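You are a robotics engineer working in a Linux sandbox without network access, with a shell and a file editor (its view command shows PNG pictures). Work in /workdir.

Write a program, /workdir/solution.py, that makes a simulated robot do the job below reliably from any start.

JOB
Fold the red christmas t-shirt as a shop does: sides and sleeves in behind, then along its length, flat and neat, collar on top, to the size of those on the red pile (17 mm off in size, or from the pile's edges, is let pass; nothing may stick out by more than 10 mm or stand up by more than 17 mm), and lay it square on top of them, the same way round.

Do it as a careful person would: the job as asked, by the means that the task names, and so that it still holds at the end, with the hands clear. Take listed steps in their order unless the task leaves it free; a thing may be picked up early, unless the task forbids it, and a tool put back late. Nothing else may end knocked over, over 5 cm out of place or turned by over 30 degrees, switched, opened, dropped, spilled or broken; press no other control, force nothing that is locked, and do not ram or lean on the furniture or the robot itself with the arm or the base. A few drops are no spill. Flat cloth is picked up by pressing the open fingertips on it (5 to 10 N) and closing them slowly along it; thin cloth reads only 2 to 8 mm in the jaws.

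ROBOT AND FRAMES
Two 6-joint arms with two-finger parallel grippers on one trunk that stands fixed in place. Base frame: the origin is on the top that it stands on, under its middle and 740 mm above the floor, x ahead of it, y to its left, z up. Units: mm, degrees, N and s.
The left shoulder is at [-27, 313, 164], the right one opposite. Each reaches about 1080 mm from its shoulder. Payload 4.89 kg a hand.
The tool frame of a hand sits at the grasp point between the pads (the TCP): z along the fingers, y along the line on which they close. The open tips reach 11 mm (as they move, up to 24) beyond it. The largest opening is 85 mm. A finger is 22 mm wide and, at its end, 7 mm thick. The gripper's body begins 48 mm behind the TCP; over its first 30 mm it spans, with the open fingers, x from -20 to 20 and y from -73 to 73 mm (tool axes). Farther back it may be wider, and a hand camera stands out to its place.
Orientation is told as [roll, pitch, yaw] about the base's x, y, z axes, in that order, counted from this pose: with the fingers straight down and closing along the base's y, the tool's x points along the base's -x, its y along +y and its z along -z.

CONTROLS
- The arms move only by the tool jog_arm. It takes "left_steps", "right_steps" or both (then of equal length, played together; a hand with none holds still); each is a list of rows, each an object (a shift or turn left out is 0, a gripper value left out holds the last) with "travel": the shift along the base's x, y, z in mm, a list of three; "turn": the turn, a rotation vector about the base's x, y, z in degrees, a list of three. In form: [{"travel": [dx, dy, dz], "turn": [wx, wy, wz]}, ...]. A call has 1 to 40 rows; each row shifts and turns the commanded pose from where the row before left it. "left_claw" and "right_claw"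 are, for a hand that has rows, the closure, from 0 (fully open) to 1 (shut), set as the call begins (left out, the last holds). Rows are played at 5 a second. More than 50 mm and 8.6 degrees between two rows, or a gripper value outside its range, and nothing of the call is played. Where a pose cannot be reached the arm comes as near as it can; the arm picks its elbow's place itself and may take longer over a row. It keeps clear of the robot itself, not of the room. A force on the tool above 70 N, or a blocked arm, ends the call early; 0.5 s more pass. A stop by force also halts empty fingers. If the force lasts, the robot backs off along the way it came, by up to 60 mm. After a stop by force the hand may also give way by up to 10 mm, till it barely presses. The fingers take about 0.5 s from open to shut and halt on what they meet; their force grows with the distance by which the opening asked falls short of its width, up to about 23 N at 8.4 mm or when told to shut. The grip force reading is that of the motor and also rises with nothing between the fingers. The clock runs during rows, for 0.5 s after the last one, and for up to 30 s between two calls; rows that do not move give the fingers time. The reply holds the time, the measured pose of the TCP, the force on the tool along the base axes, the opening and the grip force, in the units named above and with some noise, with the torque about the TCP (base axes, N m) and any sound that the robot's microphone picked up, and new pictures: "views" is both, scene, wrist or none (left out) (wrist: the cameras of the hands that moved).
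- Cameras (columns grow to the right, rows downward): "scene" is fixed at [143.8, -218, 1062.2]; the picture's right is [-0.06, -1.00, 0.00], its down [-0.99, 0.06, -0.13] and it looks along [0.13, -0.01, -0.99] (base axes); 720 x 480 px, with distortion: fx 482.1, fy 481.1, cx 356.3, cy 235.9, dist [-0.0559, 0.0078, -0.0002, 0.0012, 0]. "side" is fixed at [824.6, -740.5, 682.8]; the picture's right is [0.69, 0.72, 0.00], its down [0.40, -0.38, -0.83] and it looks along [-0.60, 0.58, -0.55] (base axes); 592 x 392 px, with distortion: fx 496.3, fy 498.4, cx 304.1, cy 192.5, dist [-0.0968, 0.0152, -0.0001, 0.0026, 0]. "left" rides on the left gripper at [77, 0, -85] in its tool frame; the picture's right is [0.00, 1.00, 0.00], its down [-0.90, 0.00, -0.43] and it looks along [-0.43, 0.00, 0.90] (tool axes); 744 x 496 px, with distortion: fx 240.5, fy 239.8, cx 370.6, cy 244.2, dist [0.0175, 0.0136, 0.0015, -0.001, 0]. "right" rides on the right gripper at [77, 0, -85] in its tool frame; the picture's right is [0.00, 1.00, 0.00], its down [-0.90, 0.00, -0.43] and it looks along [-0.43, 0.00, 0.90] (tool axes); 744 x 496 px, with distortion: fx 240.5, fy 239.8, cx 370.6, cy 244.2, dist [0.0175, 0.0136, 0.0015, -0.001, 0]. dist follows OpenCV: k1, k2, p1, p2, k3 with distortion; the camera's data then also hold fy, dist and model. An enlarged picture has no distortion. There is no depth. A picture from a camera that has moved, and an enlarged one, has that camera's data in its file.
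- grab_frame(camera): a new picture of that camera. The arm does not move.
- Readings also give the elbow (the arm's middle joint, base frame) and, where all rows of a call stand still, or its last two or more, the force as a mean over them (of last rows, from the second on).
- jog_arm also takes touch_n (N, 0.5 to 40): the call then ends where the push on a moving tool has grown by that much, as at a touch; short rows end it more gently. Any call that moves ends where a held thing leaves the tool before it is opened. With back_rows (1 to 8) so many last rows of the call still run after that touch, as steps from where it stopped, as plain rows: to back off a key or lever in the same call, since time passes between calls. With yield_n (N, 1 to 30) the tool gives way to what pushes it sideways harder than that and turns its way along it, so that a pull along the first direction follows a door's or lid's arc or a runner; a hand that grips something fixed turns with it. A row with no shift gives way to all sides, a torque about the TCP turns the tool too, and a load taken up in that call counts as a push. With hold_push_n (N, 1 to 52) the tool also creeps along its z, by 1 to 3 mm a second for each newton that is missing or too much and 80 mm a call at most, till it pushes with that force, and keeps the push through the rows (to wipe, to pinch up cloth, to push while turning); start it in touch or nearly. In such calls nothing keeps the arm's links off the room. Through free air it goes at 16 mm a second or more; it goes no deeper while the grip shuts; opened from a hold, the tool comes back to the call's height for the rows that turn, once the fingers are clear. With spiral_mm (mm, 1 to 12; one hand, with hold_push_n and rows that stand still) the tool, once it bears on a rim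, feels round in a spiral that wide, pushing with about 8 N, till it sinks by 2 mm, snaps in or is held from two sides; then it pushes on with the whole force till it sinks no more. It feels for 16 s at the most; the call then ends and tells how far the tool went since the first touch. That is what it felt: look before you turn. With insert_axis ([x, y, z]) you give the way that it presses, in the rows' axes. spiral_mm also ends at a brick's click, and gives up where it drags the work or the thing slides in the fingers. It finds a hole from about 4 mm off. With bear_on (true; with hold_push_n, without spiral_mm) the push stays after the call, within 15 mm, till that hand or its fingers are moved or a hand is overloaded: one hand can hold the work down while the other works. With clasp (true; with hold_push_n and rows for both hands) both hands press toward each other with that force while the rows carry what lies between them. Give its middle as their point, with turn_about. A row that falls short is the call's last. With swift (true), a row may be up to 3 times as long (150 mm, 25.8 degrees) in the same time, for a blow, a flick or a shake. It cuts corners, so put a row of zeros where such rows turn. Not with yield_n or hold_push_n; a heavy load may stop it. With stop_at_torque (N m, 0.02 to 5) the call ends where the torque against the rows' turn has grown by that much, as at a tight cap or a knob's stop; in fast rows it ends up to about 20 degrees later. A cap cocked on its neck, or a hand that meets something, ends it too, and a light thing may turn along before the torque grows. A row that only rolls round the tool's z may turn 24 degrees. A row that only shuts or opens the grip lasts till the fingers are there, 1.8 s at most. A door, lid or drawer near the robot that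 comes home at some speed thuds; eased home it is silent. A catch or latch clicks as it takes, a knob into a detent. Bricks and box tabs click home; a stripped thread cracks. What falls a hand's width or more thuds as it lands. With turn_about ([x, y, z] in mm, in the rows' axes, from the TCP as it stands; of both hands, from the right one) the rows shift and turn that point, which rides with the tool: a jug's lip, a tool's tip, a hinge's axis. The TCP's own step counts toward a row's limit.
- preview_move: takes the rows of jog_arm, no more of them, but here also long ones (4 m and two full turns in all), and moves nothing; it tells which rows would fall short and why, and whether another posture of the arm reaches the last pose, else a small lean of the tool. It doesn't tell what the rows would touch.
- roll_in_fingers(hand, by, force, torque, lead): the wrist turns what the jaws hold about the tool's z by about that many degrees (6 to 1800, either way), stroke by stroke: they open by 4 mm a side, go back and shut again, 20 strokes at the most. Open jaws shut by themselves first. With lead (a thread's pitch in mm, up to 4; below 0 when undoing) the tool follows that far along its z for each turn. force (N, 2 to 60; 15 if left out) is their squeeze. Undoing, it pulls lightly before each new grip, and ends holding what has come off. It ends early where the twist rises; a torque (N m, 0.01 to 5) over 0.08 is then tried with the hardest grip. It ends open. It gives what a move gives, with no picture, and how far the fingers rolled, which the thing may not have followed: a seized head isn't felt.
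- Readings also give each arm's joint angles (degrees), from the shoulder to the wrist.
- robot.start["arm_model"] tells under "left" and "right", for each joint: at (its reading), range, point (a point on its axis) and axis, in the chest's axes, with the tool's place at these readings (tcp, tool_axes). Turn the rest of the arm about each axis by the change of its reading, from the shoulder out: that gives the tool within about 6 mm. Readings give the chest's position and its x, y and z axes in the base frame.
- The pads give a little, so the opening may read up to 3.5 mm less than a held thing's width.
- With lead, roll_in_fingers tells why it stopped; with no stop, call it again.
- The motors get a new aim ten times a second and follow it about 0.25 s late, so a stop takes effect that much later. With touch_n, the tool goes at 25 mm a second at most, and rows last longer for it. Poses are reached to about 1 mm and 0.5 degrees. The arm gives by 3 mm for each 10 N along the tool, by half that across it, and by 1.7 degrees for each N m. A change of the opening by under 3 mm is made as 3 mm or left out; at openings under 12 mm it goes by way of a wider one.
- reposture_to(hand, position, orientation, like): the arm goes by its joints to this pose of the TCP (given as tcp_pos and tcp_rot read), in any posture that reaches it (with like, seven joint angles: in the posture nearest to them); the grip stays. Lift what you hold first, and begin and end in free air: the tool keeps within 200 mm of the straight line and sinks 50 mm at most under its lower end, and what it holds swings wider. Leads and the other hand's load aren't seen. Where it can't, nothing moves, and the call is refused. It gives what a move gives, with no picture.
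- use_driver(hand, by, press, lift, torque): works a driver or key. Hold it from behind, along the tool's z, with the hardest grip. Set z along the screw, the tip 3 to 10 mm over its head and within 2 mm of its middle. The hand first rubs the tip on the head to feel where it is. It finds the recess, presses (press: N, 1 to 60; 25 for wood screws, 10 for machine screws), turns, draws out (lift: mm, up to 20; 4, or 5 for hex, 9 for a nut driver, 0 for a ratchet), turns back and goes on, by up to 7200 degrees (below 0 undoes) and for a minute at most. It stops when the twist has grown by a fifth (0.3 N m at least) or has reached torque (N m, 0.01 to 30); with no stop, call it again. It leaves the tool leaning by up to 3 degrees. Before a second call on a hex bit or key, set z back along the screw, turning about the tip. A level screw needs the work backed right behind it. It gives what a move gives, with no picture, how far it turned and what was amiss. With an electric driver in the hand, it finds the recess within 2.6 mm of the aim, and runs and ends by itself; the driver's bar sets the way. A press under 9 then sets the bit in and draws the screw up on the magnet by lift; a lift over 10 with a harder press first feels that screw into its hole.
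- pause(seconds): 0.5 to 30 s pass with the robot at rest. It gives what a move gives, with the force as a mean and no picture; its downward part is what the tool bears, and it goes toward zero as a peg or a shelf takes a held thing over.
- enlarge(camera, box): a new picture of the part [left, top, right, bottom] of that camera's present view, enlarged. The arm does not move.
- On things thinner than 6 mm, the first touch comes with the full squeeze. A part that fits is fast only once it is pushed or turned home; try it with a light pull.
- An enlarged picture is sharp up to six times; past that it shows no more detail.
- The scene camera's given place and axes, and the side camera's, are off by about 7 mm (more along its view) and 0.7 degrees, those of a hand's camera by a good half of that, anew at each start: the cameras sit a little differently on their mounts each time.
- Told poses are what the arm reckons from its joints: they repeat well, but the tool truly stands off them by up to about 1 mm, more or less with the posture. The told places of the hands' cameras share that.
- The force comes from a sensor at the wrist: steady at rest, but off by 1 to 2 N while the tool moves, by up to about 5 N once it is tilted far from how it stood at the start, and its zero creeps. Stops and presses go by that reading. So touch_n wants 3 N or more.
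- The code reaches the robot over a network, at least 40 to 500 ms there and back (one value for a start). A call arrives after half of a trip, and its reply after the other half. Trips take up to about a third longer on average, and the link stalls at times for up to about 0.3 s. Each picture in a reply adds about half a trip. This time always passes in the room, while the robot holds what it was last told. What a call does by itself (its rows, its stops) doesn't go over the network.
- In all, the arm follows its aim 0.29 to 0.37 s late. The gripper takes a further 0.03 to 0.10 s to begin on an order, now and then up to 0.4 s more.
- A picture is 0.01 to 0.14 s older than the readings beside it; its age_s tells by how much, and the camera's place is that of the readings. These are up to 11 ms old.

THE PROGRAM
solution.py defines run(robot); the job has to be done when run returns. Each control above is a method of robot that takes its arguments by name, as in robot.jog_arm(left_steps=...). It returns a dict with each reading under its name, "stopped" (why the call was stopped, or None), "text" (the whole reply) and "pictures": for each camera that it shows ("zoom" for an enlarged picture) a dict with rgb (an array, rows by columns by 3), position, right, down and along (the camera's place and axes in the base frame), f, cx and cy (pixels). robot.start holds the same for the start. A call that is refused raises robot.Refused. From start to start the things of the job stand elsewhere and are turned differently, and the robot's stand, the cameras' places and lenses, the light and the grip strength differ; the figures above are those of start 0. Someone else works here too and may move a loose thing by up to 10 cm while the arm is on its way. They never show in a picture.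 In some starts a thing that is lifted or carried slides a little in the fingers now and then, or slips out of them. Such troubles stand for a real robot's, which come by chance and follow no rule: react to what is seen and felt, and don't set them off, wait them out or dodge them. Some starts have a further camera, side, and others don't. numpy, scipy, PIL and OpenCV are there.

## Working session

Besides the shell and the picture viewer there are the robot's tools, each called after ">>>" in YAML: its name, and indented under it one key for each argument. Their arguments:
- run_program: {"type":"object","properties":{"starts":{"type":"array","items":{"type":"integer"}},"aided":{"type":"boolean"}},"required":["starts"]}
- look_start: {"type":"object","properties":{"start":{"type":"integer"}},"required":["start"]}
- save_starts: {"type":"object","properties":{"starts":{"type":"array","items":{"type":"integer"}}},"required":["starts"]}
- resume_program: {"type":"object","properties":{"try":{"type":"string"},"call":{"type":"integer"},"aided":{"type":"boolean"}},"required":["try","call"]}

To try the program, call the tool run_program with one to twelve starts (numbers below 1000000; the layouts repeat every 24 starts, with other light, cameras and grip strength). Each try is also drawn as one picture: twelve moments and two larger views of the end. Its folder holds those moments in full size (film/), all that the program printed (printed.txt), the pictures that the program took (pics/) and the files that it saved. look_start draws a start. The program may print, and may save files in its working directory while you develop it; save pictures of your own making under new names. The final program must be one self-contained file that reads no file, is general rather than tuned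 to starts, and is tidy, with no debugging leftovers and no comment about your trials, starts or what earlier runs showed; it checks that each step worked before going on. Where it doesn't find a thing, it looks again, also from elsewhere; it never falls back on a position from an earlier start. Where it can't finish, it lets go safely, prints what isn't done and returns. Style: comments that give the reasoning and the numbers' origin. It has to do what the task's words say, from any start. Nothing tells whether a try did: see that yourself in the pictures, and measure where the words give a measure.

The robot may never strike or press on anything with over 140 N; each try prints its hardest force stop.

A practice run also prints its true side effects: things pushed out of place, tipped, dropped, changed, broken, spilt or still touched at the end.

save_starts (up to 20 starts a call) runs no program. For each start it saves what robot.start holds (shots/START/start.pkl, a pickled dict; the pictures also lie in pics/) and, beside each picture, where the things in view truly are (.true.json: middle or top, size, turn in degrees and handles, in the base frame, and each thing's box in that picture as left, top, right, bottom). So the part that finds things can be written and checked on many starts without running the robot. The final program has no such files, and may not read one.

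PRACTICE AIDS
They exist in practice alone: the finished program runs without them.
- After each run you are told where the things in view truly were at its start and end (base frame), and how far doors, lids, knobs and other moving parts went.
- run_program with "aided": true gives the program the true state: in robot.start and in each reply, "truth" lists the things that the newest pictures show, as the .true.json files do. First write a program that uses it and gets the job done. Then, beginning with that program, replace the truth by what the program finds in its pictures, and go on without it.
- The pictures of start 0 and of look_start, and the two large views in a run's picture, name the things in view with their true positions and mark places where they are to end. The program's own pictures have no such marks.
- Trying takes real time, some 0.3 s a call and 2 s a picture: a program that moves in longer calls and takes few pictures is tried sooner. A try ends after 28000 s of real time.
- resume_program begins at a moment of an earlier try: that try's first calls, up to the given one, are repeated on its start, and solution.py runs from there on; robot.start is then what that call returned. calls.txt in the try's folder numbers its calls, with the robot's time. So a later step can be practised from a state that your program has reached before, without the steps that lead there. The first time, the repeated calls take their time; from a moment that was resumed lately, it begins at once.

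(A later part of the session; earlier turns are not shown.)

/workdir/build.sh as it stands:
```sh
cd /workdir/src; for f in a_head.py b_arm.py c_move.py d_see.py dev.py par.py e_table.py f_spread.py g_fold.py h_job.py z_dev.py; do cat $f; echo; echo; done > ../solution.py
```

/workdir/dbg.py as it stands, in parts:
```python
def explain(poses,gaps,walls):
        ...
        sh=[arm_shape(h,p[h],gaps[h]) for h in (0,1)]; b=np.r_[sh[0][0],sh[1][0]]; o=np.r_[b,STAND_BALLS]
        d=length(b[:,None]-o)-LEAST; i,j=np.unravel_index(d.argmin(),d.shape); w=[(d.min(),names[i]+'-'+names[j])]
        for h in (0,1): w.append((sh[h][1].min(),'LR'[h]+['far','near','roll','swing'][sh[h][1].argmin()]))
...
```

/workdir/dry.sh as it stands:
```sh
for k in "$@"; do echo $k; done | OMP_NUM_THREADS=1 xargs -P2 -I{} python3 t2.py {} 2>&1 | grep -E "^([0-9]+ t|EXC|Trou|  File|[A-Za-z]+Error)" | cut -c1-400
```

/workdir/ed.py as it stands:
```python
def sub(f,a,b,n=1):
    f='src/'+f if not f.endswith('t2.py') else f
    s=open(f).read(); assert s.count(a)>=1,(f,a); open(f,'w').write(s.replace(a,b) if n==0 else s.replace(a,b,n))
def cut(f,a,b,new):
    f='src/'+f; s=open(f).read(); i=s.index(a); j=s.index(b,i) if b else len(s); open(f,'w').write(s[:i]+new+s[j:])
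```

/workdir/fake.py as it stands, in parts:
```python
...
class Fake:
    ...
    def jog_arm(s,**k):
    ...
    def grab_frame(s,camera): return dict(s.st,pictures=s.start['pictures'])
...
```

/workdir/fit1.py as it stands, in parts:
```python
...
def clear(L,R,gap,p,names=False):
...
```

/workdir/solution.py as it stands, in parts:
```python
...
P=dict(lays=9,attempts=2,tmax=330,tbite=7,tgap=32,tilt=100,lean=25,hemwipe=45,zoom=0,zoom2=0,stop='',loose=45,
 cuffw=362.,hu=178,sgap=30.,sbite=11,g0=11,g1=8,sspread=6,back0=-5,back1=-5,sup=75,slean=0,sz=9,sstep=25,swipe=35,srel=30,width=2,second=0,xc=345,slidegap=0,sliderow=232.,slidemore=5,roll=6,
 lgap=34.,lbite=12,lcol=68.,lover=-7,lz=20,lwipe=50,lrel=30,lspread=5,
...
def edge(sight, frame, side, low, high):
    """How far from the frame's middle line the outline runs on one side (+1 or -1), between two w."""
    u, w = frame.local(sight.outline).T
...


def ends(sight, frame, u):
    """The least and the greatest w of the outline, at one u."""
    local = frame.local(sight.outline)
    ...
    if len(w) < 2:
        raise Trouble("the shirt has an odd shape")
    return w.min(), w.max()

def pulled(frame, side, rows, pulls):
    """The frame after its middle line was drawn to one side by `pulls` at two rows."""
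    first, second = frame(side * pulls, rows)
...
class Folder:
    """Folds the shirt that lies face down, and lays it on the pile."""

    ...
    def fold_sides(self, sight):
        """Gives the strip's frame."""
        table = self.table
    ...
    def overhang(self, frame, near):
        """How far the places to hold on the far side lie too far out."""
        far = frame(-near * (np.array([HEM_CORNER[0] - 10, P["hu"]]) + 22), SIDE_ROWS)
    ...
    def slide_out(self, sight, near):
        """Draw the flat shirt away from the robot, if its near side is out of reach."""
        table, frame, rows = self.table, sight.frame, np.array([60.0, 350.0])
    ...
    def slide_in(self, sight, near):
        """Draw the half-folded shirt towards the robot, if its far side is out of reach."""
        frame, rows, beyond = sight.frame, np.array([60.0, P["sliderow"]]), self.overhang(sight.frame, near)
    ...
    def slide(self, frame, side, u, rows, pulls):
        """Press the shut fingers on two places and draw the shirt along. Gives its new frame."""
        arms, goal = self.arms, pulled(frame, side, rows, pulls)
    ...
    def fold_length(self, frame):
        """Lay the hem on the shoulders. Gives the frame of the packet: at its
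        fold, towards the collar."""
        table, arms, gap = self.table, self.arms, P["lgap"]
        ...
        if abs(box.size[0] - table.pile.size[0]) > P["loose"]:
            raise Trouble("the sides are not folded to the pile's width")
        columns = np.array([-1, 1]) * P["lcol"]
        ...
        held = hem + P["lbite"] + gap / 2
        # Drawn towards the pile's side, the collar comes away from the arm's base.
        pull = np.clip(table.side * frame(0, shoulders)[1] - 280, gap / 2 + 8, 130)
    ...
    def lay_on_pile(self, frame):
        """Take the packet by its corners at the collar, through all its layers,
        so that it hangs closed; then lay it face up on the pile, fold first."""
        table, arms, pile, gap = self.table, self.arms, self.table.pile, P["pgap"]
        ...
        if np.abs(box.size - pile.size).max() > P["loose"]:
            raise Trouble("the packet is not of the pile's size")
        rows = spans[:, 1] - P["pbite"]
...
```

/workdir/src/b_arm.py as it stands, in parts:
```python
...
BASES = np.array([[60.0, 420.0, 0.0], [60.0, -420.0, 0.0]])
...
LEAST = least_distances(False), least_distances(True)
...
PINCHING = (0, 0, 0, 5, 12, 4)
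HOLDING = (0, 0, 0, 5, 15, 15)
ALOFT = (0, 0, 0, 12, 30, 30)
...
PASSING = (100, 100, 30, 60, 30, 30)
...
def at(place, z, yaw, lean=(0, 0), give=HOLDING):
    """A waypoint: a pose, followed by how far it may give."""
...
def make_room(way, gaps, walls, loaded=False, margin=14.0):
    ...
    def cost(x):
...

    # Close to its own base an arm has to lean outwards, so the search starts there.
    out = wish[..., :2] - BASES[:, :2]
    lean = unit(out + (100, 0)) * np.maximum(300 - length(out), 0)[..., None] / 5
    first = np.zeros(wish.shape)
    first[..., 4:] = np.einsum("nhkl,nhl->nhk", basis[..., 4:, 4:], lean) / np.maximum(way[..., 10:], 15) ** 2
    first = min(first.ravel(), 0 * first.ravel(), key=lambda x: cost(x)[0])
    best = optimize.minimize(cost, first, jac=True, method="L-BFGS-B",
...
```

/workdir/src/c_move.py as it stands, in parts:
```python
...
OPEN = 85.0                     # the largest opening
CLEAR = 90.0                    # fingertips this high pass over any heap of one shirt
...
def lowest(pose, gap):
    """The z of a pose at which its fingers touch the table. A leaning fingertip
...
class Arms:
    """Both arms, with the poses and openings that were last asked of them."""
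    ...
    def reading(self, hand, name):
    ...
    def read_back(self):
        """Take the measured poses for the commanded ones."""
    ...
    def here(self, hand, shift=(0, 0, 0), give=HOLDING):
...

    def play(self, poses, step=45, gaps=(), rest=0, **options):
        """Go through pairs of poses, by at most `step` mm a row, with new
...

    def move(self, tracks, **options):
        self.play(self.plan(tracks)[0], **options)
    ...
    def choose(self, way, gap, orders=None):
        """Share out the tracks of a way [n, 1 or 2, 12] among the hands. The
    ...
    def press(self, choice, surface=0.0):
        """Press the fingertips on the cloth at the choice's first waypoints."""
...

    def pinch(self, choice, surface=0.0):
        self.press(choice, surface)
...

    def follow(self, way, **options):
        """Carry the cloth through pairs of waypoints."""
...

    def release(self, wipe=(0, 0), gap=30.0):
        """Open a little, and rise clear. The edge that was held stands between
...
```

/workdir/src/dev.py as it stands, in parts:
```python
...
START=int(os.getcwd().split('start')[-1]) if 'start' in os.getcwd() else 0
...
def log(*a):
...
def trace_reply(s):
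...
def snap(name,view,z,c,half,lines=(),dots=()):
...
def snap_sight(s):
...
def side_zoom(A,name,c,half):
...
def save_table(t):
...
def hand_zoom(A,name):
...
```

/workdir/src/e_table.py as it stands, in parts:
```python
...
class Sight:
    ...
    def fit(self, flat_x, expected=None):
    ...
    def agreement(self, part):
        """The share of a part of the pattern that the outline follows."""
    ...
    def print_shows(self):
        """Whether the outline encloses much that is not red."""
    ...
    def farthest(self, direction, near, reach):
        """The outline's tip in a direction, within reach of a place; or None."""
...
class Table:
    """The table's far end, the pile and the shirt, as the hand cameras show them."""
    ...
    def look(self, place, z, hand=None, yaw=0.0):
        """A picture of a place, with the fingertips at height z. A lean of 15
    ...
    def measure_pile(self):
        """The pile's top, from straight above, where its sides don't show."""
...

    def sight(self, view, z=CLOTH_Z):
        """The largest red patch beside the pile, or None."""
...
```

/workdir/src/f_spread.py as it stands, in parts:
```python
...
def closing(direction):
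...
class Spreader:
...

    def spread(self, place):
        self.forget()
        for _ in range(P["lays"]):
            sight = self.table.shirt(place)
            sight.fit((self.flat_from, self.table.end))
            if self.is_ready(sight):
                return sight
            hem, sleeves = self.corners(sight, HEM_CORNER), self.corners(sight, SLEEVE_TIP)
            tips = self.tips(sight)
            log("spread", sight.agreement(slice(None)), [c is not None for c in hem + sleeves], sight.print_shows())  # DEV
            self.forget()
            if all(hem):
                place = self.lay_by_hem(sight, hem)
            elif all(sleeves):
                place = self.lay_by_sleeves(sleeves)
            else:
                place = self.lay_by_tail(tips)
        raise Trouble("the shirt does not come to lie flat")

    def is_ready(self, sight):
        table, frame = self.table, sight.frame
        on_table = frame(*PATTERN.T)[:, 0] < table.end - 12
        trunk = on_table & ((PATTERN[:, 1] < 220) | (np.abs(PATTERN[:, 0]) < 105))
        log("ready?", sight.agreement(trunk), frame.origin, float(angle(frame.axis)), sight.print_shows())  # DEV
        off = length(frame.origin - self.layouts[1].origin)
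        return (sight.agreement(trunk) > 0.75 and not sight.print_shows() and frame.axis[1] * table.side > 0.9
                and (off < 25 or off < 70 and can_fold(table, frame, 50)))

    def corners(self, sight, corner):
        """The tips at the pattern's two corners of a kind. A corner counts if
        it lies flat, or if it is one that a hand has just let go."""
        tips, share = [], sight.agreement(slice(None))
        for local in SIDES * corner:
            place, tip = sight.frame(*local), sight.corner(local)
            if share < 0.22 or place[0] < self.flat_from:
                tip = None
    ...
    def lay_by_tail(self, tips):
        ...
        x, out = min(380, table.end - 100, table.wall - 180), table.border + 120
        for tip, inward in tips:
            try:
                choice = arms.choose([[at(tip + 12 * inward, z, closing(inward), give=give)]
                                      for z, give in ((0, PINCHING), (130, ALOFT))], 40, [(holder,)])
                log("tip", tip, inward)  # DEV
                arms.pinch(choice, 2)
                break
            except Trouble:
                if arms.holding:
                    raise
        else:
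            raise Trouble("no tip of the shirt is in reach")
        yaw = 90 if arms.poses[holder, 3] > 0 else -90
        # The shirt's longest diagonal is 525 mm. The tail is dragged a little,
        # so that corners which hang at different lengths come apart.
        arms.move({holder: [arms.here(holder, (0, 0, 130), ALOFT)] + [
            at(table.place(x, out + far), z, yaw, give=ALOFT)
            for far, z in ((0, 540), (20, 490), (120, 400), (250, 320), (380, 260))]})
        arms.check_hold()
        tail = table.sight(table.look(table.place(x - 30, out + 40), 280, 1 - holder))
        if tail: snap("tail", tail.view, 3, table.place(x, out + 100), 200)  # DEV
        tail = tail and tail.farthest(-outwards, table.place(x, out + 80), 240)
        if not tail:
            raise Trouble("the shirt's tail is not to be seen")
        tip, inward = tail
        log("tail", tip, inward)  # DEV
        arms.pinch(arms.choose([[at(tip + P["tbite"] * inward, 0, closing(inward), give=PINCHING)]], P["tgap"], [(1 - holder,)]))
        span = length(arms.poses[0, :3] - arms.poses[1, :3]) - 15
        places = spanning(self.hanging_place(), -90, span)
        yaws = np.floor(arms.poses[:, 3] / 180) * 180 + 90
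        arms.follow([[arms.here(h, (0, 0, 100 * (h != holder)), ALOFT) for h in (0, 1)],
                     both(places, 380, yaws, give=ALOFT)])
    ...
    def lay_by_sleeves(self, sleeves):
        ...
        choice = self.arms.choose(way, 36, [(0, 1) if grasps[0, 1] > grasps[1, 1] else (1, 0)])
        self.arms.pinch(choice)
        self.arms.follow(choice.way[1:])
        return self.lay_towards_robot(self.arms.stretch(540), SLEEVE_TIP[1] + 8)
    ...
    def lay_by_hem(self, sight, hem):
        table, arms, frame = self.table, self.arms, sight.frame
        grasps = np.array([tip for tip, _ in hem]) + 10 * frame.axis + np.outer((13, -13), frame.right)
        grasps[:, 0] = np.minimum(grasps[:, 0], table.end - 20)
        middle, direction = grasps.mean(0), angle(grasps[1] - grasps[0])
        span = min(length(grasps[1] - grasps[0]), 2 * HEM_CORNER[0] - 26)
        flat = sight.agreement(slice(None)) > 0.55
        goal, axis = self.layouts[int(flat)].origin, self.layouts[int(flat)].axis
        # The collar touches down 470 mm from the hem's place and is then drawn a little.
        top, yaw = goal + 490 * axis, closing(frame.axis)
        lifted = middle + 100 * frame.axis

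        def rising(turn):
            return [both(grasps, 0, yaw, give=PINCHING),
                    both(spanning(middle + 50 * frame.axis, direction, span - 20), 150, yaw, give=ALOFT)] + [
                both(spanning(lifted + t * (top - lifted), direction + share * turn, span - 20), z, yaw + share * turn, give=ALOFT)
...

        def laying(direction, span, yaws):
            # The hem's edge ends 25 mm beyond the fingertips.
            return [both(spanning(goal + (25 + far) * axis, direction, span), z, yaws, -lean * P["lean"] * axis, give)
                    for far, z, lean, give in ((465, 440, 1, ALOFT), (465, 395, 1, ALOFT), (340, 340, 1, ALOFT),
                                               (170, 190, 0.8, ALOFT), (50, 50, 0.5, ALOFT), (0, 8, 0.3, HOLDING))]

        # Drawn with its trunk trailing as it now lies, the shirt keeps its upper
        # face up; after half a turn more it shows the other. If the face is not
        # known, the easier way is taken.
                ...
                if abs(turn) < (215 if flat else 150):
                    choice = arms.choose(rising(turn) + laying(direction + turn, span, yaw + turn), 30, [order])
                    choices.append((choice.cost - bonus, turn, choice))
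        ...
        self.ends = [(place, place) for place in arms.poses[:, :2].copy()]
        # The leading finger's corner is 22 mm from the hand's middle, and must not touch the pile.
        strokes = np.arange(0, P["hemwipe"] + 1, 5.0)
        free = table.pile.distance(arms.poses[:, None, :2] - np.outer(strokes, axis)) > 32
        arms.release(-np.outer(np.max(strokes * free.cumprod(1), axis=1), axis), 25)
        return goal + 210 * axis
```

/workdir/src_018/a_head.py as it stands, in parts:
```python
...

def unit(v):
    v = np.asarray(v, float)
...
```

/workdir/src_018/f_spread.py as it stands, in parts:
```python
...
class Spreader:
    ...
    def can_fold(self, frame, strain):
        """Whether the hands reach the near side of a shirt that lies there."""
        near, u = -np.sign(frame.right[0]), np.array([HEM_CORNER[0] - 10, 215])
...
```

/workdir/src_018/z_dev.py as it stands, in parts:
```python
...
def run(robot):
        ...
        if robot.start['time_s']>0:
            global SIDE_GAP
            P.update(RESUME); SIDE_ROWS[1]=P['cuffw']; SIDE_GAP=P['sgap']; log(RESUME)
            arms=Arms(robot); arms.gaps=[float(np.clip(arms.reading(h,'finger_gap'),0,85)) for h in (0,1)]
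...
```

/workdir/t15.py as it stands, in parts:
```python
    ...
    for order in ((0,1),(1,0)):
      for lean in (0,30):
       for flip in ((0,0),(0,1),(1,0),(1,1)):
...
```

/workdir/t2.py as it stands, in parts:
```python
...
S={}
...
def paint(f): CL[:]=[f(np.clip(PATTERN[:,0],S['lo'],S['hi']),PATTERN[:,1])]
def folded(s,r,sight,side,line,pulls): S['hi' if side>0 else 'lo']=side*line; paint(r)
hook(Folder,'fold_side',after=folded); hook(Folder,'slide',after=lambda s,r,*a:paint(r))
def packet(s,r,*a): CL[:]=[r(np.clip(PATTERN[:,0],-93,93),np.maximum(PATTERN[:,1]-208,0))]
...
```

```bash
cd /workdir; python3 - <<'E'
from ed import *
b='b_arm.py'
sub(b,'''    # Close to its own base an arm has to lean outwards, so the search starts there.
    out = wish[..., :2] - BASES[:, :2]
    lean = unit(out + (100, 0)) * np.maximum(300 - length(out), 0)[..., None] / 5
''','''    # Close to its own base an arm has to lean outwards, so the search starts there;
    # with a load, also towards the other arm, which swings the shoulder out of its way.
    out = wish[..., :2] - BASES[:, :2]
    lean = unit(out + (100, 0) - loaded * BASES[:, :2]) * np.maximum(300 + 50 * loaded - length(out), 0)[..., None] / 5
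''')
sub(b,'''first = min(first.ravel(), 0 * first.ravel(), key=lambda x: cost(x)[0])''','''first = first.ravel() if loaded else min(first.ravel(), 0 * first.ravel(), key=lambda x: cost(x)[0])''')
E
sh build.sh; sed -i 's/for lean in (0,30)/for lean in (0,)/' t15.py; OMP_NUM_THREADS=1 python3 t15.py 8 9 18 13 11 5 14 16 20 0 6 1 4 7 19 23
```

```text
8 [(26, 13, (0, 1), 0), (71, 13, (0, 1), 0), (74, 12, (0, 1), 0)] [[30, -119, 217, -95, 5, 5], [17, -274, 217, 85, -19, 29]]
9 [(26, 12, (1, 0), 0), (28, 12, (1, 0), 0), (28, 12, (1, 0), 0)] [[12, -305, 217, -90, 36, 32], [12, -149, 217, 90, -18, 7]]
18 [(20, 13, (0, 1), 0), (23, 14, (1, 0), 0), (23, 14, (1, 0), 0)] [[-32, -92, 217, -95, 15, 6], [-32, -248, 217, 90, -19, 26]]
13 [(12, 14, (1, 0), 0), (12, 14, (1, 0), 0), (13, 14, (1, 0), 0)] [[84, -287, 217, -72, 28, 16], [36, -139, 217, 108, -20, 4]]
11 [(17, 14, (1, 0), 0), (17, 14, (1, 0), 0), (17, 14, (1, 0), 0)] [[85, -299, 217, 96, 29, 16], [66, -144, 217, 97, -29, 5]]
5 [(22, 12, (0, 1), 0), (22, 12, (0, 1), 0), (23, 10, (1, 0), 0)] [[65, -206, 217, -64, -2, 5], [134, -347, 217, 116, 34, 46]]
14 [(27, 9, (0, 1), 0), (27, 9, (0, 1), 0), (30, 9, (0, 1), 0)] [[112, -231, 217, -74, 0, 10], [155, -381, 217, 108, 35, 45]]
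16 [(18, 14, (0, 1), 0), (27, 13, (1, 0), 0), (29, 14, (1, 0), 0)] [[159, -180, 217, -99, 1, 9], [134, -334, 217, 81, 42, 30]]
20 [(11, 14, (0, 1), 0), (11, 14, (0, 1), 0), (13, 14, (0, 1), 0)] [[123, -192, 217, -70, 0, 2], [176, -339, 217, 110, 39, 16]]
0 [(35, 13, (1, 0), 0), (36, 13, (1, 0), 0), (60, 13, (1, 0), 0)] [[203, 343, 217, -64, -5, -62], [272, 202, 217, 116, 24, -12]]
6 [(12, 14, (1, 0), 0), (12, 14, (1, 0), 0), (14, 13, (1, 0), 0)] [[429, 444, 217, -89, 8, -10], [431, 288, 217, 91, 9, -5]]
1 [(14, 14, (1, 0), 0), (20, 14, (0, 1), 0), (21, 14, (1, 0), 0)] [[274, 305, 217, 114, 24, -12], [337, 162, 217, 114, 1, -8]]
4 [(7, 14, (1, 0), 0), (7, 14, (1, 0), 0), (9, 14, (0, 1), 0)] [[361, 207, 217, -118, 10, -10], [288, 69, 217, 62, 1, -2]]
7 [(5, 14, (1, 0), 0), (5, 14, (1, 0), 0), (6, 14, (0, 1), 0)] [[362, 171, 217, -115, 9, -7], [296, 30, 217, 65, 0, 0]]
19 [(3, 14, (1, 0), 0), (3, 14, (1, 0), 0), (3, 14, (1, 0), 0)] [[422, 291, 217, -92, 8, -1], [416, 135, 217, -92, 0, 0]]
23 [(6, 14, (0, 1), 0), (6, 14, (0, 1), 0), (9, 14, (0, 1), 0)] [[174, -6, 217, -109, 9, 13], [123, -153, 217, 71, 4, 24]]
```

```bash
cd /workdir; python3 - <<'E'
from ed import *
sub('a_head.py','''def unit(v):''','''class Missed(Trouble):
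    """The fingers caught no cloth and have left it as it lay."""


def unit(v):''')
c='c_move.py'
cut(c,'    def play(self','    def move(self','''    def play(self, poses, step=45, gaps=(), rest=0, mend=True, **options):
        """Go through pairs of poses, by at most `step` mm a row, with new
        openings {hand: gap}; then stand still for `rest` rows."""
        for hand in gaps:
            self.gaps[hand] = gaps[hand]
        rows = [some + [{}] * max(rest, not some) for some in self.rows(poses, step, 8)]
        self.poses, short = poses[-1].copy(), False
        for k in range(0, len(rows[0]), 40):
            for hand, name in enumerate(HANDS):
                options.update({name + "_steps": rows[hand][k:k + 40], name + "_claw": 1 - self.gaps[hand] / OPEN})
            self.reply = self.robot.jog_arm(**options)
            trace_reply(self)  # DEV
            short |= "out of reach" in self.reply["text"]
            if self.reply["stopped"]:
                self.read_back()
                if "touch_n" in options:
                    return
                raise Trouble("a move ended early: %s" % self.reply["stopped"])
        if short:
            # Falling short on the way does no harm if the hands get there in the end.
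            self.read_back()
            off = np.abs(self.poses - poses[-1]).max()
            log("short", self.poses - poses[-1])  # DEV
            if off > (25 if mend else 5):
                raise Trouble("a place is out of reach")
            if off > 2 and mend:
                self.play(poses[-1:], mend=False)

''')
cut(c,'    def pinch(self','    def follow(self','''    def pinch(self, choice, outward, surface=0.0, sweeping=False):
        """Press and close; `outward` points from each hold to the cloth's edge.
        A sweeping hand gives way as it closes, so that its inner finger pins
        the cloth and the outer one gathers it."""
        hands, gap = choice.hands, choice.gap
        outward = np.broadcast_to(outward, (len(hands), 2))
        self.press(choice, surface)
        pressed = self.poses.copy()
        for left in np.linspace(gap, 0, 1 + (int(gap // 12) if np.any(sweeping) else 1))[1:]:
            target = pressed.copy()
            target[hands, :2] -= (outward.T * sweeping).T * (gap - left) / 2
            target[hands, 2] += [lowest(pressed[h], left) - lowest(pressed[h], gap) for h in hands]
            self.play([target], gaps={h: left for h in hands}, rest=3 * (left == 0))
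        self.holding += hands
        if not self.holds():
            self.release(30 * outward, hands=hands)
            raise Missed("the fingers caught no cloth")

    def holds(self):
        # Empty jaws read 0; this cloth reads 1.5 mm or more.
        return all(self.reading(h, "finger_gap") > 0.8 for h in self.holding)

    def check_hold(self):
        if not self.holds():
            raise Trouble("the cloth has slipped from a hand")

''')
cut(c,'    def release(self',None,'''    def release(self, wipe=(0, 0), gap=30.0, hands=None):
        """Open a little, and rise clear. The edge that was held stands between
        the jaws; a low stroke of each hand by `wipe` lays it down first."""
        hands = list(self.holding if hands is None else hands)
        self.holding = [h for h in self.holding if h not in hands]
        if hands:
            self.play([self.poses], gaps={h: gap for h in hands})
            self.move({h: [self.here(h, (*stroke, 0)), self.here(h, (*stroke, 50), ALOFT)]
                       for h, stroke in zip(hands, np.broadcast_to(wipe, (len(hands), 2)))}, step=14)

    def set_down(self, place):
        """After trouble: lower whatever is still held at a place, let go and rise."""
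        self.read_back()
        self.loaded = False
        holding = [h for h in self.holding if self.reading(h, "finger_gap") > 0.5]
        if holding and self.poses[holding, 2].max() > CLEAR:
            shift = place - self.poses[holding, :2].mean(0)
            for tracks in ({h: [self.here(h, (0, 0, max(0, 450 - self.poses[h, 2])), ALOFT),
                                self.here(h, (*shift, max(0, 450 - self.poses[h, 2])), ALOFT),
                                self.here(h, (*shift, CLEAR - self.poses[h, 2]), ALOFT)] for h in holding},
                           {h: [self.here(h, (0, 0, CLEAR - self.poses[h, 2]), PASSING)] for h in holding}):
                with contextlib.suppress(Trouble):
                    self.move(tracks)
                    break
        with contextlib.suppress(Trouble):
            self.release(hands=[h for h in (0, 1) if h in self.holding or self.poses[h, 2] < CLEAR - 5])
''')
f='f_spread.py'
cut(f,'    def spread(self','    def is_ready(','''    def spread(self, place):
        self.forget()
        by_sleeves = False
        for _ in range(P["lays"]):
            if self.arms.reply["time_s"] > P["tmax"]: raise Done  # DEV
            sight = self.table.shirt(place)
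            sight.fit((self.flat_from, self.table.end))
            ready = self.is_ready(sight)
            if ready and P["hvs"]: ready = False  # DEV
            if ready:
                return sight
            hem, sleeves = self.corners(sight, HEM_CORNER), self.corners(sight, SLEEVE_TIP)
            if self.ends and not all(sleeves) and (sight.outline[:, 0] > self.table.end - 8).sum() * SPACING > 150:
                # Only the hem is this wide, and it was laid too far out: once more by the same ends.
                sleeves = [sight.farthest(unit(end - sight.middle), end, 60) for end, _ in self.ends]
            tips = self.tips(sight)
            log("spread", sight.agreement(slice(None)), [c is not None for c in hem + sleeves], sight.print_shows())  # DEV
            self.forget()
            # What one lay by the sleeves did not open, a second one won't.
            by_sleeves = all(sleeves) and not all(hem) and not by_sleeves
            try:
                if all(hem):
                    place = self.lay_by_hem(sight, hem)
                elif by_sleeves:
                    place = self.lay_by_sleeves(sleeves)
                else:
                    place = self.lay_by_tail(tips)
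            except Trouble as why:
                print("Trying again:", why)
                log("TROUBLE", why, traceback.extract_tb(why.__traceback__)[1:][-4:])  # DEV
                place = self.table.resting_place()
                self.arms.set_down(place)
        raise Trouble("the shirt does not come to lie flat")

''')
cut(f,'''        for tip, inward in tips:''','''        span = length(arms.poses[0, :3]''','''        for tip, inward in tips:
            with contextlib.suppress(Trouble):
                choice = arms.choose([[at(tip + 12 * inward, z, closing(inward), give=give)]
                                      for z, give in ((0, PINCHING), (130, ALOFT))], 40, [(holder,)])
                log("tip", tip, inward)  # DEV
                arms.pinch(choice, -inward, 2)
                break
        else:
            raise Trouble("no tip of the shirt is in reach")
        yaw = 90 if arms.poses[holder, 3] > 0 else -90
        # The shirt's longest diagonal is 525 mm. The tail is dragged a little,
        # so that corners which hang at different lengths come apart.
        arms.move({holder: [arms.here(holder, (0, 0, 130), ALOFT)] + [
            at(table.place(x, out + far), z, yaw, give=ALOFT)
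            for far, z in ((0, 540), (20, 490), (120, 400), (250, 320), (380, 260))]})
        for bite in (P["tbite"], 13, 18):
            arms.check_hold()
            tail = table.sight(table.look(table.place(x - 30, out + 40), 280, 1 - holder))
            if tail: snap("tail", tail.view, 3, table.place(x, out + 100), 200)  # DEV
            # Nearer to the holding hand the cloth is in the air.
            tail = tail and tail.farthest(-outwards, table.place(x, out + 30), 200)
            if not tail:
                raise Trouble("the shirt's tail is not to be seen")
            tip, inward = tail
            log("tail", tip, inward)  # DEV
            with contextlib.suppress(Missed):
                arms.pinch(arms.choose([[at(tip + bite * inward, 0, closing(inward), give=PINCHING)]], P["tgap"], [(1 - holder,)]), -inward)
                break
        else:
            raise Trouble("the shirt's tail can't be caught")
''')
sub(f,'''        self.arms.pinch(choice)
        self.arms.follow(choice.way[1:])''','''        self.arms.pinch(choice, -inward)
        self.arms.follow(choice.way[1:])''')
# hem variants
sub(f,'''        grasps = np.array([tip for tip, _ in hem]) + 10 * frame.axis + np.outer((13, -13), frame.right)
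''','''        flat = sight.agreement(slice(None)) > 0.55
        hv = P["hvs"].pop(0) if flat and P["hvs"] else P["hv"]  # DEV
        bite, gap, splay, back, inset = ((10, 30, 0, 0, 13), (5, 24, 0, 0, 13), (12, 30, 45, 1, 0), (12, 30, 45, 0, 0), (8, 26, 25, 1, 7))[hv]
        log("hv", hv)  # DEV
        sides = np.array([-1, 1])
        inward = heading(angle(frame.axis) + sides * splay)
        held = (bite + gap / 2) * np.cos(np.radians(splay))
        grasps = np.array([tip for tip, _ in hem]) + bite * inward - np.outer(sides * inset, frame.right)
''')
sub(f,'''        flat = sight.agreement(slice(None)) > 0.55
        goal, axis''','''        goal, axis''')
sub(f,'return [both(grasps, 0, yaw, give=PINCHING),','return [both(grasps, 0, yaw + sides * splay, give=PINCHING),')
cut(f,'''        def laying(direction''','''        # Drawn with its trunk''','''        def laying(direction, span, yaws):
            # The hem's edge ends `held` beyond the fingertips.
            turned = sides * np.sign(heading(direction) @ -across(axis)) * splay * back
            return [both(spanning(goal + (held + far) * axis, direction, span), z, yaws + share * turned, -lean * P["lean"] * axis, give)
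                    for far, z, lean, share, give in ((465, 440, 1, 0, ALOFT), (465, 395, 1, 0, ALOFT), (340, 340, 1, 0, ALOFT),
                                                      (170, 190, 0.8, 0.3, ALOFT), (50, 50, 0.5, 0.8, ALOFT), (0, 8, 0.3, 1, HOLDING))]

''')
sub(f,'yaw + turn), 30, [order])','yaw + turn), gap, [order])')
sub(f,'''        arms.pinch(choice)
        arms.follow([*choice''','''        arms.pinch(choice, -inward)
        arms.follow([*choice''')
cut(f,'''        # The leading finger's corner''','''        return goal + 210''','''        # The leading finger's corner is 22 mm from the hand's middle, and must not touch the pile.
        places = arms.poses[arms.holding, :2]
        outward = -axis * np.cos(np.radians(splay * back)) + unit(places - places[::-1]) * np.sin(np.radians(splay * back))
        strokes = np.arange(0, held + 21, 5.0)
        free = table.pile.distance(places[:, None] + strokes[:, None] * outward[:, None]) > 32
        log("wipes", np.max(strokes * free.cumprod(1), axis=1))  # DEV
        arms.release(np.max(strokes * free.cumprod(1), axis=1)[:, None] * outward, 25)
''')
sub('e_table.py','''    def sight(self, view''','''    def resting_place(self):
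        """Where the shirt is put down after trouble."""
        return self.place(min(320, self.end - 130), self.border + 230)

    def sight(self, view''')
E
cat > src/g_fold.py <<'E'
# ---------------------------------------------------------------------------
# Folding
# ---------------------------------------------------------------------------

def edge(sight, frame, side, low, high):
    """How far from the frame's middle line the outline runs on one side (+1 or -1), between two w."""
    u, w = frame.local(sight.outline).T
    stations = np.arange(low, high + 1, 8.0)
    return np.array([np.max(side * u[np.abs(w - station) < 4], initial=0) for station in stations])


def ends(sight, frame, u):
    """The least and the greatest w of the outline, at one u."""
    local = frame.local(sight.outline)
    w = local[np.abs(local[:, 0] - u) < 6, 1]
    if len(w) < 2:
        raise Trouble("the shirt has an odd shape")
    return w.min(), w.max()


def pulled(frame, side, rows, pulls):
    """The frame after its middle line was drawn to one side by `pulls` at two rows."""
    first, second = frame(side * pulls, rows)
    axis = unit(second - first)
    return Frame(first - rows[0] * axis, axis)


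SIDE_ROWS, SIDE_GAP = np.array([10.0, 362.0]), 30.0      # the hem's corner and the shoulder seam


def side_way(frame, side, u, rows, lines, pulls, sv):
    """The hands' way for a side fold, and the shirt's frame after it."""
    goal = pulled(frame, side, SIDE_ROWS, np.maximum(pulls, (P["g0"], (P["g1"], 0)[sv])))
    flap = u - (SIDE_GAP / 2, (SIDE_GAP / 2, 11)[sv]) - lines
    back = np.array([P["back0"], (P["back1"], P["back2"])[sv]])
    yaw = np.array([closing(frame.right), closing((frame.right, frame.axis)[sv])])
    last_yaw = yaw + wrap(angle(goal.axis) - angle(frame.axis))
    held = rows - (0, sv * SIDE_GAP / 2)
    way = [both(frame(side * u, rows), 0, yaw, give=PINCHING), both(frame(side * (u + (4, 4 - 4 * sv)), held), 14, yaw)]
    way += [both(goal(side * (lines + out * flap + share * back + (0, 11 * sv)), held + (0, P["sspread"])),
                 z + up * np.minimum(0.8 * flap, P["sup"]), last_yaw)
            for out, share, z, up in ((1, 0, 14, 0), (0.5, 0, 10, 0.7), (-0.1, 0, 10, 1), (-0.7, 1, 12, 0.5), (-1, 1, P["sz"], 0))]
    return way, goal


def can_fold(table, frame, strain):
    """Whether the hands reach the near side of a shirt that lies there."""
    u = np.array([HEM_CORNER[0] - 10, P["hu"][P["sv"][0]]])
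    way, _ = side_way(frame, -np.sign(frame.right[0]), u, SIDE_ROWS, table.pile.size[0] / 2, (0, 0), P["sv"][0])
    try:
        return table.arms.choose(way, SIDE_GAP).cost < strain
    except Trouble:
        return False


def persist(step, *args):
    """Repeat a step, each time with a deeper bite, while the fingers miss the cloth."""
    for deeper in (0, 4, 8):
        try:
            return step(*args, deeper)
        except Missed as why:
            print("Trying again:", why)
            log("TROUBLE", why, traceback.extract_tb(why.__traceback__)[1:][-4:])  # DEV
    raise Trouble("the cloth can't be caught")


class Folder:
    """Folds the shirt that lies face down, and lays it on the pile."""

    def __init__(self, table):
        self.table, self.arms = table, table.arms
        self.sight = self.near = None

    def fold_sides(self, sight):
        """Gives the strip's frame."""
        table = self.table
        width = table.pile.size[0] + P["width"]
        self.sight, self.near = sight, -int(np.sign(sight.frame.right[0]))
        self.slide_out()
        rolling = P["roll"] * (self.overhang().max() > 20)
        self.look_again(persist(self.fold_side, self.near, width / 2 - rolling + P["first"], (0, 0)))
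        self.slide_in()
        frame = self.sight.frame
        first = edge(self.sight, frame, self.near, 30, 390)
        first = np.polyval(np.polyfit(np.linspace(30, 390, len(first)), first, 1), SIDE_ROWS)
        if np.abs(first - width / 2).max() > 28:
            raise Trouble("the first fold lies too far from its line")
        # Far enough from the arms' bases for the hands to reach the collar later.
        x = min(P["xc"], table.end - 105, table.wall - 255)
        pulls = x - frame(0, np.array([10.0, 295.0]))[:, 0]
        return persist(self.fold_side, -self.near, width - first + P["second"], pulls)

    def overhang(self):
        """How far the places to hold on the far side lie too far out."""
        far = self.sight.frame(-self.near * np.array([HEM_CORNER[0] + 12, 200]), SIDE_ROWS)
        return far[:, 0] - min(self.table.end - 8, self.table.wall - 55)

    def look_again(self, expected):
        """Find the shirt near where it is expected, by the trunk's far half."""
        self.sight = sight = self.table.shirt(expected(-self.near * 30, 215), 340, name="half")
        sight.fit((-np.inf, self.table.end), expected)
        if sight.agreement((PATTERN[:, 0] * self.near < 60) & (PATTERN[:, 1] < 220)) < 0.3:
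            raise Trouble("the shirt has shifted")
        log("half", sight.frame.local(expected.origin), float(wrap(angle(sight.frame.axis) - angle(expected.axis))), edge(sight, sight.frame, self.near, 10, 400)[::4])  # DEV

    def slide_out(self):
        """Draw the flat shirt away from the robot, if its near side is out of reach."""
        table, frame, rows = self.table, self.sight.frame, np.array([60.0, 350.0])
        for pull in (0, 20, 40, 60, 80):
            pulls = np.array([0.3, 1]) * pull
            if can_fold(table, pulled(frame, -self.near, rows, pulls), P["strain"] + 15 * (pull == 0)):
                break
        if pull:
            u = np.minimum(min(table.end - 20, table.wall - 70) - frame(0, rows)[:, 0] - pulls, 130)
            self.slide(-self.near, u, rows, pulls)

    def slide_in(self):
        """Draw the half-folded shirt towards the robot, if its far side is out of reach."""
        frame, rows, beyond = self.sight.frame, np.array([60.0, P["sliderow"]]), self.overhang()
        if beyond.max() > 8:
            # The collar's end may gain on the hem till the shirt lies square.
            pulls = np.maximum([max(beyond[0], beyond[1] - np.ptp(SIDE_ROWS) * max(frame.axis[0], 0)), beyond[1]], 10)
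            u = np.array([edge(self.sight, frame, self.near, w, w)[0] for w in rows]) - 20
            self.slide(self.near, u, rows, np.interp(rows, SIDE_ROWS, pulls + P["slidemore"]))

    def slide(self, side, u, rows, pulls):
        """Press the shut fingers on two places and draw the shirt along."""
        arms, frame = self.arms, self.sight.frame
        goal = pulled(frame, side, rows, pulls)
        yaw, turn = closing(frame.axis), wrap(angle(goal.axis) - angle(frame.axis))
        log("slide", side, pulls, u)  # DEV
        choice = arms.choose([both(frame(side * u, rows), 0, yaw, give=PINCHING),
                              both(goal(side * u, rows), 0, yaw + turn, give=PINCHING)], 0)
        arms.press(choice, 1)
        last = choice.way[-1].copy()
        last[:, 2] = arms.poses[:, 2] + [lowest(pose, 0) for pose in last] - [lowest(pose, 0) for pose in arms.poses]
        arms.move({h: [last[h]] for h in (0, 1)}, step=12)
        arms.shift({0: (0, 0, 50), 1: (0, 0, 50)})
        self.look_again(goal)

    def fold_side(self, side, lines, pulls, deeper):
        """Take the hem corner and the shoulder seam of one side, draw them out
        by `pulls` and turn them over, so that the fold's outside comes to
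        u = lines. Gives the frame in which the shirt then lies."""
        if deeper:
            self.look_again(self.sight.frame)
        arms, sight, frame, sv = self.arms, self.sight, self.sight.frame, P["sv"][side != self.near]
        u = np.array([np.median(edge(sight, frame, side, w - 8, w + 8)) for w in SIDE_ROWS + (4, 0)]) - P["sbite"]
        log("outline", u + P["sbite"])  # DEV
        u = np.array([u[0] - deeper, min(u[1], P["hu"][sv])])
        u -= np.maximum(frame(side * u, SIDE_ROWS)[:, 0] - (self.table.end - 20), 0)
        rows = np.array([SIDE_ROWS[0], (SIDE_ROWS[1], ends(sight, frame, side * u[1])[1] - 10)[sv] - deeper])
        way, goal = side_way(frame, side, u, rows, lines, pulls, sv)
        log("side", side, sv, np.array(lines), u, rows, np.array(pulls, float), goal.origin, float(angle(goal.axis)))  # DEV
        choice = arms.choose(way, SIDE_GAP)
        arms.pinch(choice, [side * frame.right, (side * frame.right, frame.axis)[sv]], 0, np.array([0, sv]))
        arms.follow(choice.way[1:], step=P["sstep"])
        if P["zoom"]: hand_zoom(arms, "held")  # DEV
        inward = -side * goal.right
        arms.release([P["swipe"] * inward, (P["swipe"] * inward, P["wipe2"][0] * inward + P["wipe2"][1] * goal.axis)[sv]], P["srel"])
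        return goal

    def fold_length(self, frame, deeper):
        """Lay the hem on the shoulders. Gives the frame of the packet: at its
        fold, towards the collar."""
        table, arms, gap, bite = self.table, self.arms, P["lgap"], P["lbite"] + deeper
        sight = table.shirt(frame(0, 215), 300, 6.0, "strip")
        snap_sight(sight)  # DEV
        side_zoom(arms, "strip", frame(0, 290), 150)  # DEV
        box = Box(sight.outline, frame.axis)
        frame = Frame(box(0, -box.size[1] / 2), box.axis)
        log("strip", box.size, edge(sight, frame, -1, 10, 400)[::4], edge(sight, frame, 1, 10, 400)[::4], ends(sight, frame, -78), ends(sight, frame, 78))  # DEV
        if P["stop"] == "strip": raise Done  # DEV
        if abs(box.size[0] - table.pile.size[0]) > P["loose"]:
            raise Trouble("the sides are not folded to the pile's width")
        columns = np.array([-1, 1]) * P["lcol"]
        hem = np.array([ends(sight, frame, u)[0] for u in columns])
        shoulders = np.mean([ends(sight, frame, u)[1] for u in (-78, 78)])
        held = hem + bite + gap / 2
        # Drawn towards the pile's side, the collar comes away from the arm's base.
        pull = np.clip(table.side * frame(0, shoulders)[1] - 280, gap / 2 + 8, 130)
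        goal = Frame(frame(0, -pull), frame.axis)
        last = shoulders - (held - hem) + P["lover"]
        line, flap = (held + last) / 2, (last - held) / 2
        yaw = closing(frame.axis)
        low = table.top + 25 if pull > 40 else 25
        way = [both(frame(columns, hem + bite), 0, yaw, give=PINCHING), both(frame(columns, hem + bite + 4), low, yaw)]
        way += [both(goal(columns + np.array([-1, 1]) * P["lspread"] / 2, line + out * flap), z, yaw)
                for out, z in ((-1 + 0.002 * low, low), (-0.4, 115), (0.3, 115), (0.8, 65), (1, P["lz"]))]
        choice = arms.choose(way, gap)
        arms.pinch(choice, -frame.axis, 2)
        arms.follow(choice.way[1:], step=30)
        arms.release(P["lwipe"] * frame.axis, P["lrel"])
        return Frame(goal(0, line.mean()), frame.axis)

    def lay_on_pile(self, frame, deeper):
        """Take the packet by its corners at the collar, through all its layers,
        so that it hangs closed; then lay it face up on the pile, fold first."""
        table, arms, pile, gap = self.table, self.arms, self.table.pile, P["pgap"] + 2 * deeper
        sight = table.shirt(frame(0, 115), 250, 14.0, "packet")
        snap_sight(sight)  # DEV
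        side_zoom(arms, "packet", frame(0, 115), 150)  # DEV
        box = Box(sight.outline, frame.axis)
        frame = Frame(box(0, -box.size[1] / 2), box.axis)
        sides = np.array([-1, 1])
        columns = sides * (box.size[0] / 2 - P["pin"])
        spans = np.array([ends(sight, frame, u) for u in columns])
        log("packet", box.size, spans, edge(sight, frame, -1, 10, 200)[::4], edge(sight, frame, 1, 10, 200)[::4])  # DEV
        if P["stop"] == "packet": raise Done  # DEV
        if np.abs(box.size - pile.size).max() > P["loose"]:
            raise Trouble("the packet is not of the pile's size")
        rows = spans[:, 1] + P["pout"] - gap / 2
        held = rows - gap / 2
        grasps = frame(columns, held)
        hang = held.mean()
        goal = Frame(pile(0, -box.size[1] / 2), pile.axis)
        turn, yaw = wrap(angle(-pile.axis) - angle(frame.axis)), closing(frame.axis)
        direction, span = angle(grasps[1] - grasps[0]), length(grasps[1] - grasps[0])
        over, high = frame(0, 60), table.top + hang + 50
        way = [both(frame(columns, rows), 0, yaw, P["pol"] * frame.axis, PINCHING)]
        way += [both(frame(columns, held - back), z, yaw, give=give)
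                for back, z, give in ((10, 60, HOLDING), (70, 170, ALOFT), (hang - 60, high, ALOFT))]
        way += [both(spanning((over + goal(0, -20)) / 2, direction + turn / 2, span), high, yaw + turn / 2, give=ALOFT)]
        way += [both(goal(-columns - sides * P["pspread"] / 2, held - hang + w), table.top + z, yaw + turn, give=ALOFT if z > 80 else HOLDING)
                for w, z in ((-P["drag"], hang + 45), (-P["drag"], hang - 5), (0.25 * hang, 0.8 * hang),
                             (0.7 * hang, 0.42 * hang), (hang + P["over"], P["endz"]))]
        arms.loaded = True
        choice = arms.choose(way, gap)
        arms.loaded = False
        arms.pinch(choice, frame.axis, 4, True)
        arms.loaded = True
        arms.follow(choice.way[1:4], step=35, rest=2)
        wrists(arms, "lift")  # DEV
        arms.follow(choice.way[4:6], step=35, rest=2)
        side_zoom(arms, "hang", (*goal(0, -20), 170), 200)  # DEV
        arms.follow(choice.way[6:], step=25)
        arms.loaded = False
        arms.release(P["pwipe"] * pile.axis, P["prel"])
E
cat > src/h_job.py <<'E'
# ---------------------------------------------------------------------------
# The job
# ---------------------------------------------------------------------------

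def job(table, spreader, folder, place, stage="spread"):
    frame = Frame(place - 215 * table.place(0, 1), table.place(0, 1))  # DEV
    if stage == "spread":
        sight = spreader.spread(place)
        if P["stop"] == "flat": raise Done  # DEV
        frame = folder.fold_sides(sight)
    if stage in ("spread", "strip"):
        frame = persist(folder.fold_length, frame)
    else: frame = Frame(place - 115 * table.place(0, 1), table.place(0, 1))  # DEV
    if P["stop"] != "packet": table.measure_pile()
    persist(folder.lay_on_pile, frame)
    view = table.look(table.pile.origin + (10, 0), 300)
    snap("final", view, table.top + 18, table.pile.origin, 160, [table.pile.corners(2)])  # DEV
    log("TRUTH", str(table.arms.robot.grab_frame(camera="scene").get("truth")))  # DEV
    side_zoom(table.arms, "final", (*table.pile.origin, 50), 150)  # DEV


def run(robot):
    arms = Arms(robot)
    table = Table(arms)
    save_table(table)  # DEV
    spreader, folder = Spreader(table), Folder(table)
    place = table.place(260, 110)
    for _ in range(P["attempts"]):
        try:
            job(table, spreader, folder, place)
            return
        except Trouble as why:
            print("Trouble:", why)
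            log("TROUBLE", why, traceback.extract_tb(why.__traceback__)[1:][-4:])  # DEV
            place = table.resting_place()
            arms.set_down(place)
E
cat >> src/dev.py <<'E'
def wrists(A,name):
    for h in HANDS:
        p=A.robot.grab_frame(camera=h)['pictures'][h]; COUNT[0]+=1; cv2.imwrite(f's{COUNT[0]:02d}_w{name}{h[0]}.png',p['rgb'][:,:,::-1])
        pickle.dump((p,A.poses.copy()),open(f'w{COUNT[0]:02d}_{name}{h[0]}.pkl','wb'))
E
cat > src/par.py <<'E'
P=dict(lays=14,attempts=2,tmax=400,tbite=7,tgap=32,tilt=100,lean=25,zoom=0,stop='',loose=45,hv=2,hvs=[],strain=20,
 hu=(178,174),sv=(1,1),sbite=11,g0=11,g1=8,sspread=6,back0=-5,back1=-5,back2=-5,wipe2=(10,35),sup=75,sz=9,sstep=25,swipe=35,srel=30,width=2,first=-3,second=-7,xc=345,sliderow=310.,slidemore=5,roll=3,
 lgap=34.,lbite=12,lcol=68.,lover=5,lz=20,lwipe=50,lrel=30,lspread=5,
 pgap=48,pin=16,pout=8,pol=6,drag=10,over=8,endz=16,pwipe=60,prel=30,pspread=5)
VARS={0:dict(hvs=[1,3],hv=2),3:dict(hvs=[4,2],hv=1),10:dict(hvs=[1,3],hv=2),12:dict(hvs=[2,4],hv=3),15:dict(hvs=[3,2],hv=4,sv=(1,0)),17:dict(hvs=[4,1],hv=2,sv=(1,0)),22:dict(hvs=[2,3],hv=1),
 19:dict(sv=(1,0),sliderow=232.),1:dict(hv=1),9:dict(hv=4),8:dict(hv=1)}
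P.update(VARS.get(START,{}))
RESUME={}
E
python3 - <<'E'
from ed import *
s=open('t2.py').read()
s=s.replace("def folded(s,r,sight,side,line,pulls): S['hi' if side>0 else 'lo']=side*line; paint(r)","def folded(s,r,side,line,*a): S['hi' if side>0 else 'lo']=side*np.mean(line); paint(r)")
s=s.replace("hook(Folder,'slide',after=lambda s,r,*a:paint(r))","hook(Folder,'look_again',before=lambda s,f:paint(f))")
open('t2.py','w').write(s)
s=open('dbg.py').read().replace("length(b[:,None]-o)-LEAST","length(b[:,None]-o)-LEAST[1]"); open('dbg.py','w').write(s)
s=open('src/z_dev.py').read().replace("            global SIDE_GAP\n","").replace("SIDE_ROWS[1]=P['cuffw']; SIDE_GAP=P['sgap']; ",""); open('src/z_dev.py','w').write(s)
E
sh build.sh; sh dry.sh 0 1 4 7 13 23 9 8 18 6 | cut -c1-420
```

```text
1 t 207.6 real 19.4 17.8 ['18.1 [01]', '2.3 [1]', '0.0 [0]', '13.6 [10]', '18.0 [01]', '18.1 [01]', '11.6 [01]', '0.06 [01]', '1.86 [01]', '20.0 [01]'] layouts [270.5, 25.9] [270.5, 25.9] [0.21, -0.98]
0 t 258.0 real 23.4 22.1 ['15.0 [01]', '1.52 [1]', '0.0 [0]', '11.8 [10]', '11.8 [01]', '10.8 [10]', '12.1 [01]', '10.5 [10]', '15.0 [01]', '14.9 [01]', '6.1 [01]', '0.06 [01]', '2.1 [01]', '57.1 [01]'] layouts [270.5, 58.8] [270.5, 58.8] [0.21, -0.98]
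4 t 233.4 real 24.6 24.1 ['76.1 [01]', '21.9 [01]', '1.82 [1]', '0.01 [0]', '24.4 [10]', '39.1 [01]', '43.4 [10]', '22.0 [01]', '22.1 [01]', '17.4 [01]', '0.06 [01]', '4.7 [01]', '15.4 [01] '] layouts [228.5, 32.6] [258.5, 32.6] [0.21, -0.98]
7 t 207.4 real 21.7 20.9 ['21.1 [01]', '0.04 [1]', '0.0 [0]', '19.6 [10]', '20.9 [01]', '20.6 [01]', '9.6 [01]', '0.06 [01]', '2.1 [01]', '8.9 [01] '] layouts [270.5, -7.1] [270.5, -7.1] [0.21, -0.98]
23 t 196.6 real 15.2 14.6 ['10.6 [10]', '0.46 [0]', '0.0 [1]', '20.9 [10]', '9.9 [10]', '9.8 [10]', '0.06 [10]', '0.73 [01]', '15.5 [10]'] layouts [330, 32.8] [330, 32.8] [0.17, 0.98]
13 t 222.7 real 20.9 20.5 ['39.2 [10]', '26.9 [10]', '0.49 [0]', '0.01 [1]', '18.8 [10]', '37.9 [10]', '16.8 [10]', '0.28 [10]', '17.1 [10]', '3.3 [10]', '0.13 [10]', '5.3 [01]', '61.0 [10]'] layouts [264, -24.4] [279, -24.4] [0.15, 0.99]
9 t 209.4 real 16.8 16.5 ['4.7 [10]', '0.98 [0]', '0.0 [1]', '7.5 [10]', '4.4 [10]', '4.6 [10]', '0.51 [10]', '0.13 [10]', '2.4 [01]', '78.8 [10]'] layouts [316.5, -106.7] [316.5, -106.7] [0.18, 0.98]
8 t 190.6 real 14.2 14.0 ['5.3 [10]', '3.5 [0]', '0.0 [1]', '7.4 [10]', '4.9 [10]', '5.4 [10]', '0.06 [10]', '1.32 [01]', '52.3 [10]'] layouts [330, -77.1] [330, -77.1] [0.17, 0.98]
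18 t 210.9 real 15.6 15.4 ['8.9 [10]', '44.8 [0]', '0.0 [1]', '9.8 [10]', '8.2 [10]', '8.4 [10]', '0.69 [10]', '0.13 [10]', '1.81 [01]', '32.1 [10]'] layouts [316.5, -45.3] [316.5, -45.3] [0.18, 0.98]
6 t 210.0 real 15.2 14.9 ['13.3 [01]', '0.15 [1]', '0.0 [0]', '8.8 [10]', '13.2 [01]', '14.2 [01]', '1.26 [01]', '0.06 [01]', '2.5 [01]', '14.0 [01]'] layouts [270.5, 110] [270.5, 110] [0.21, -0.98]
```

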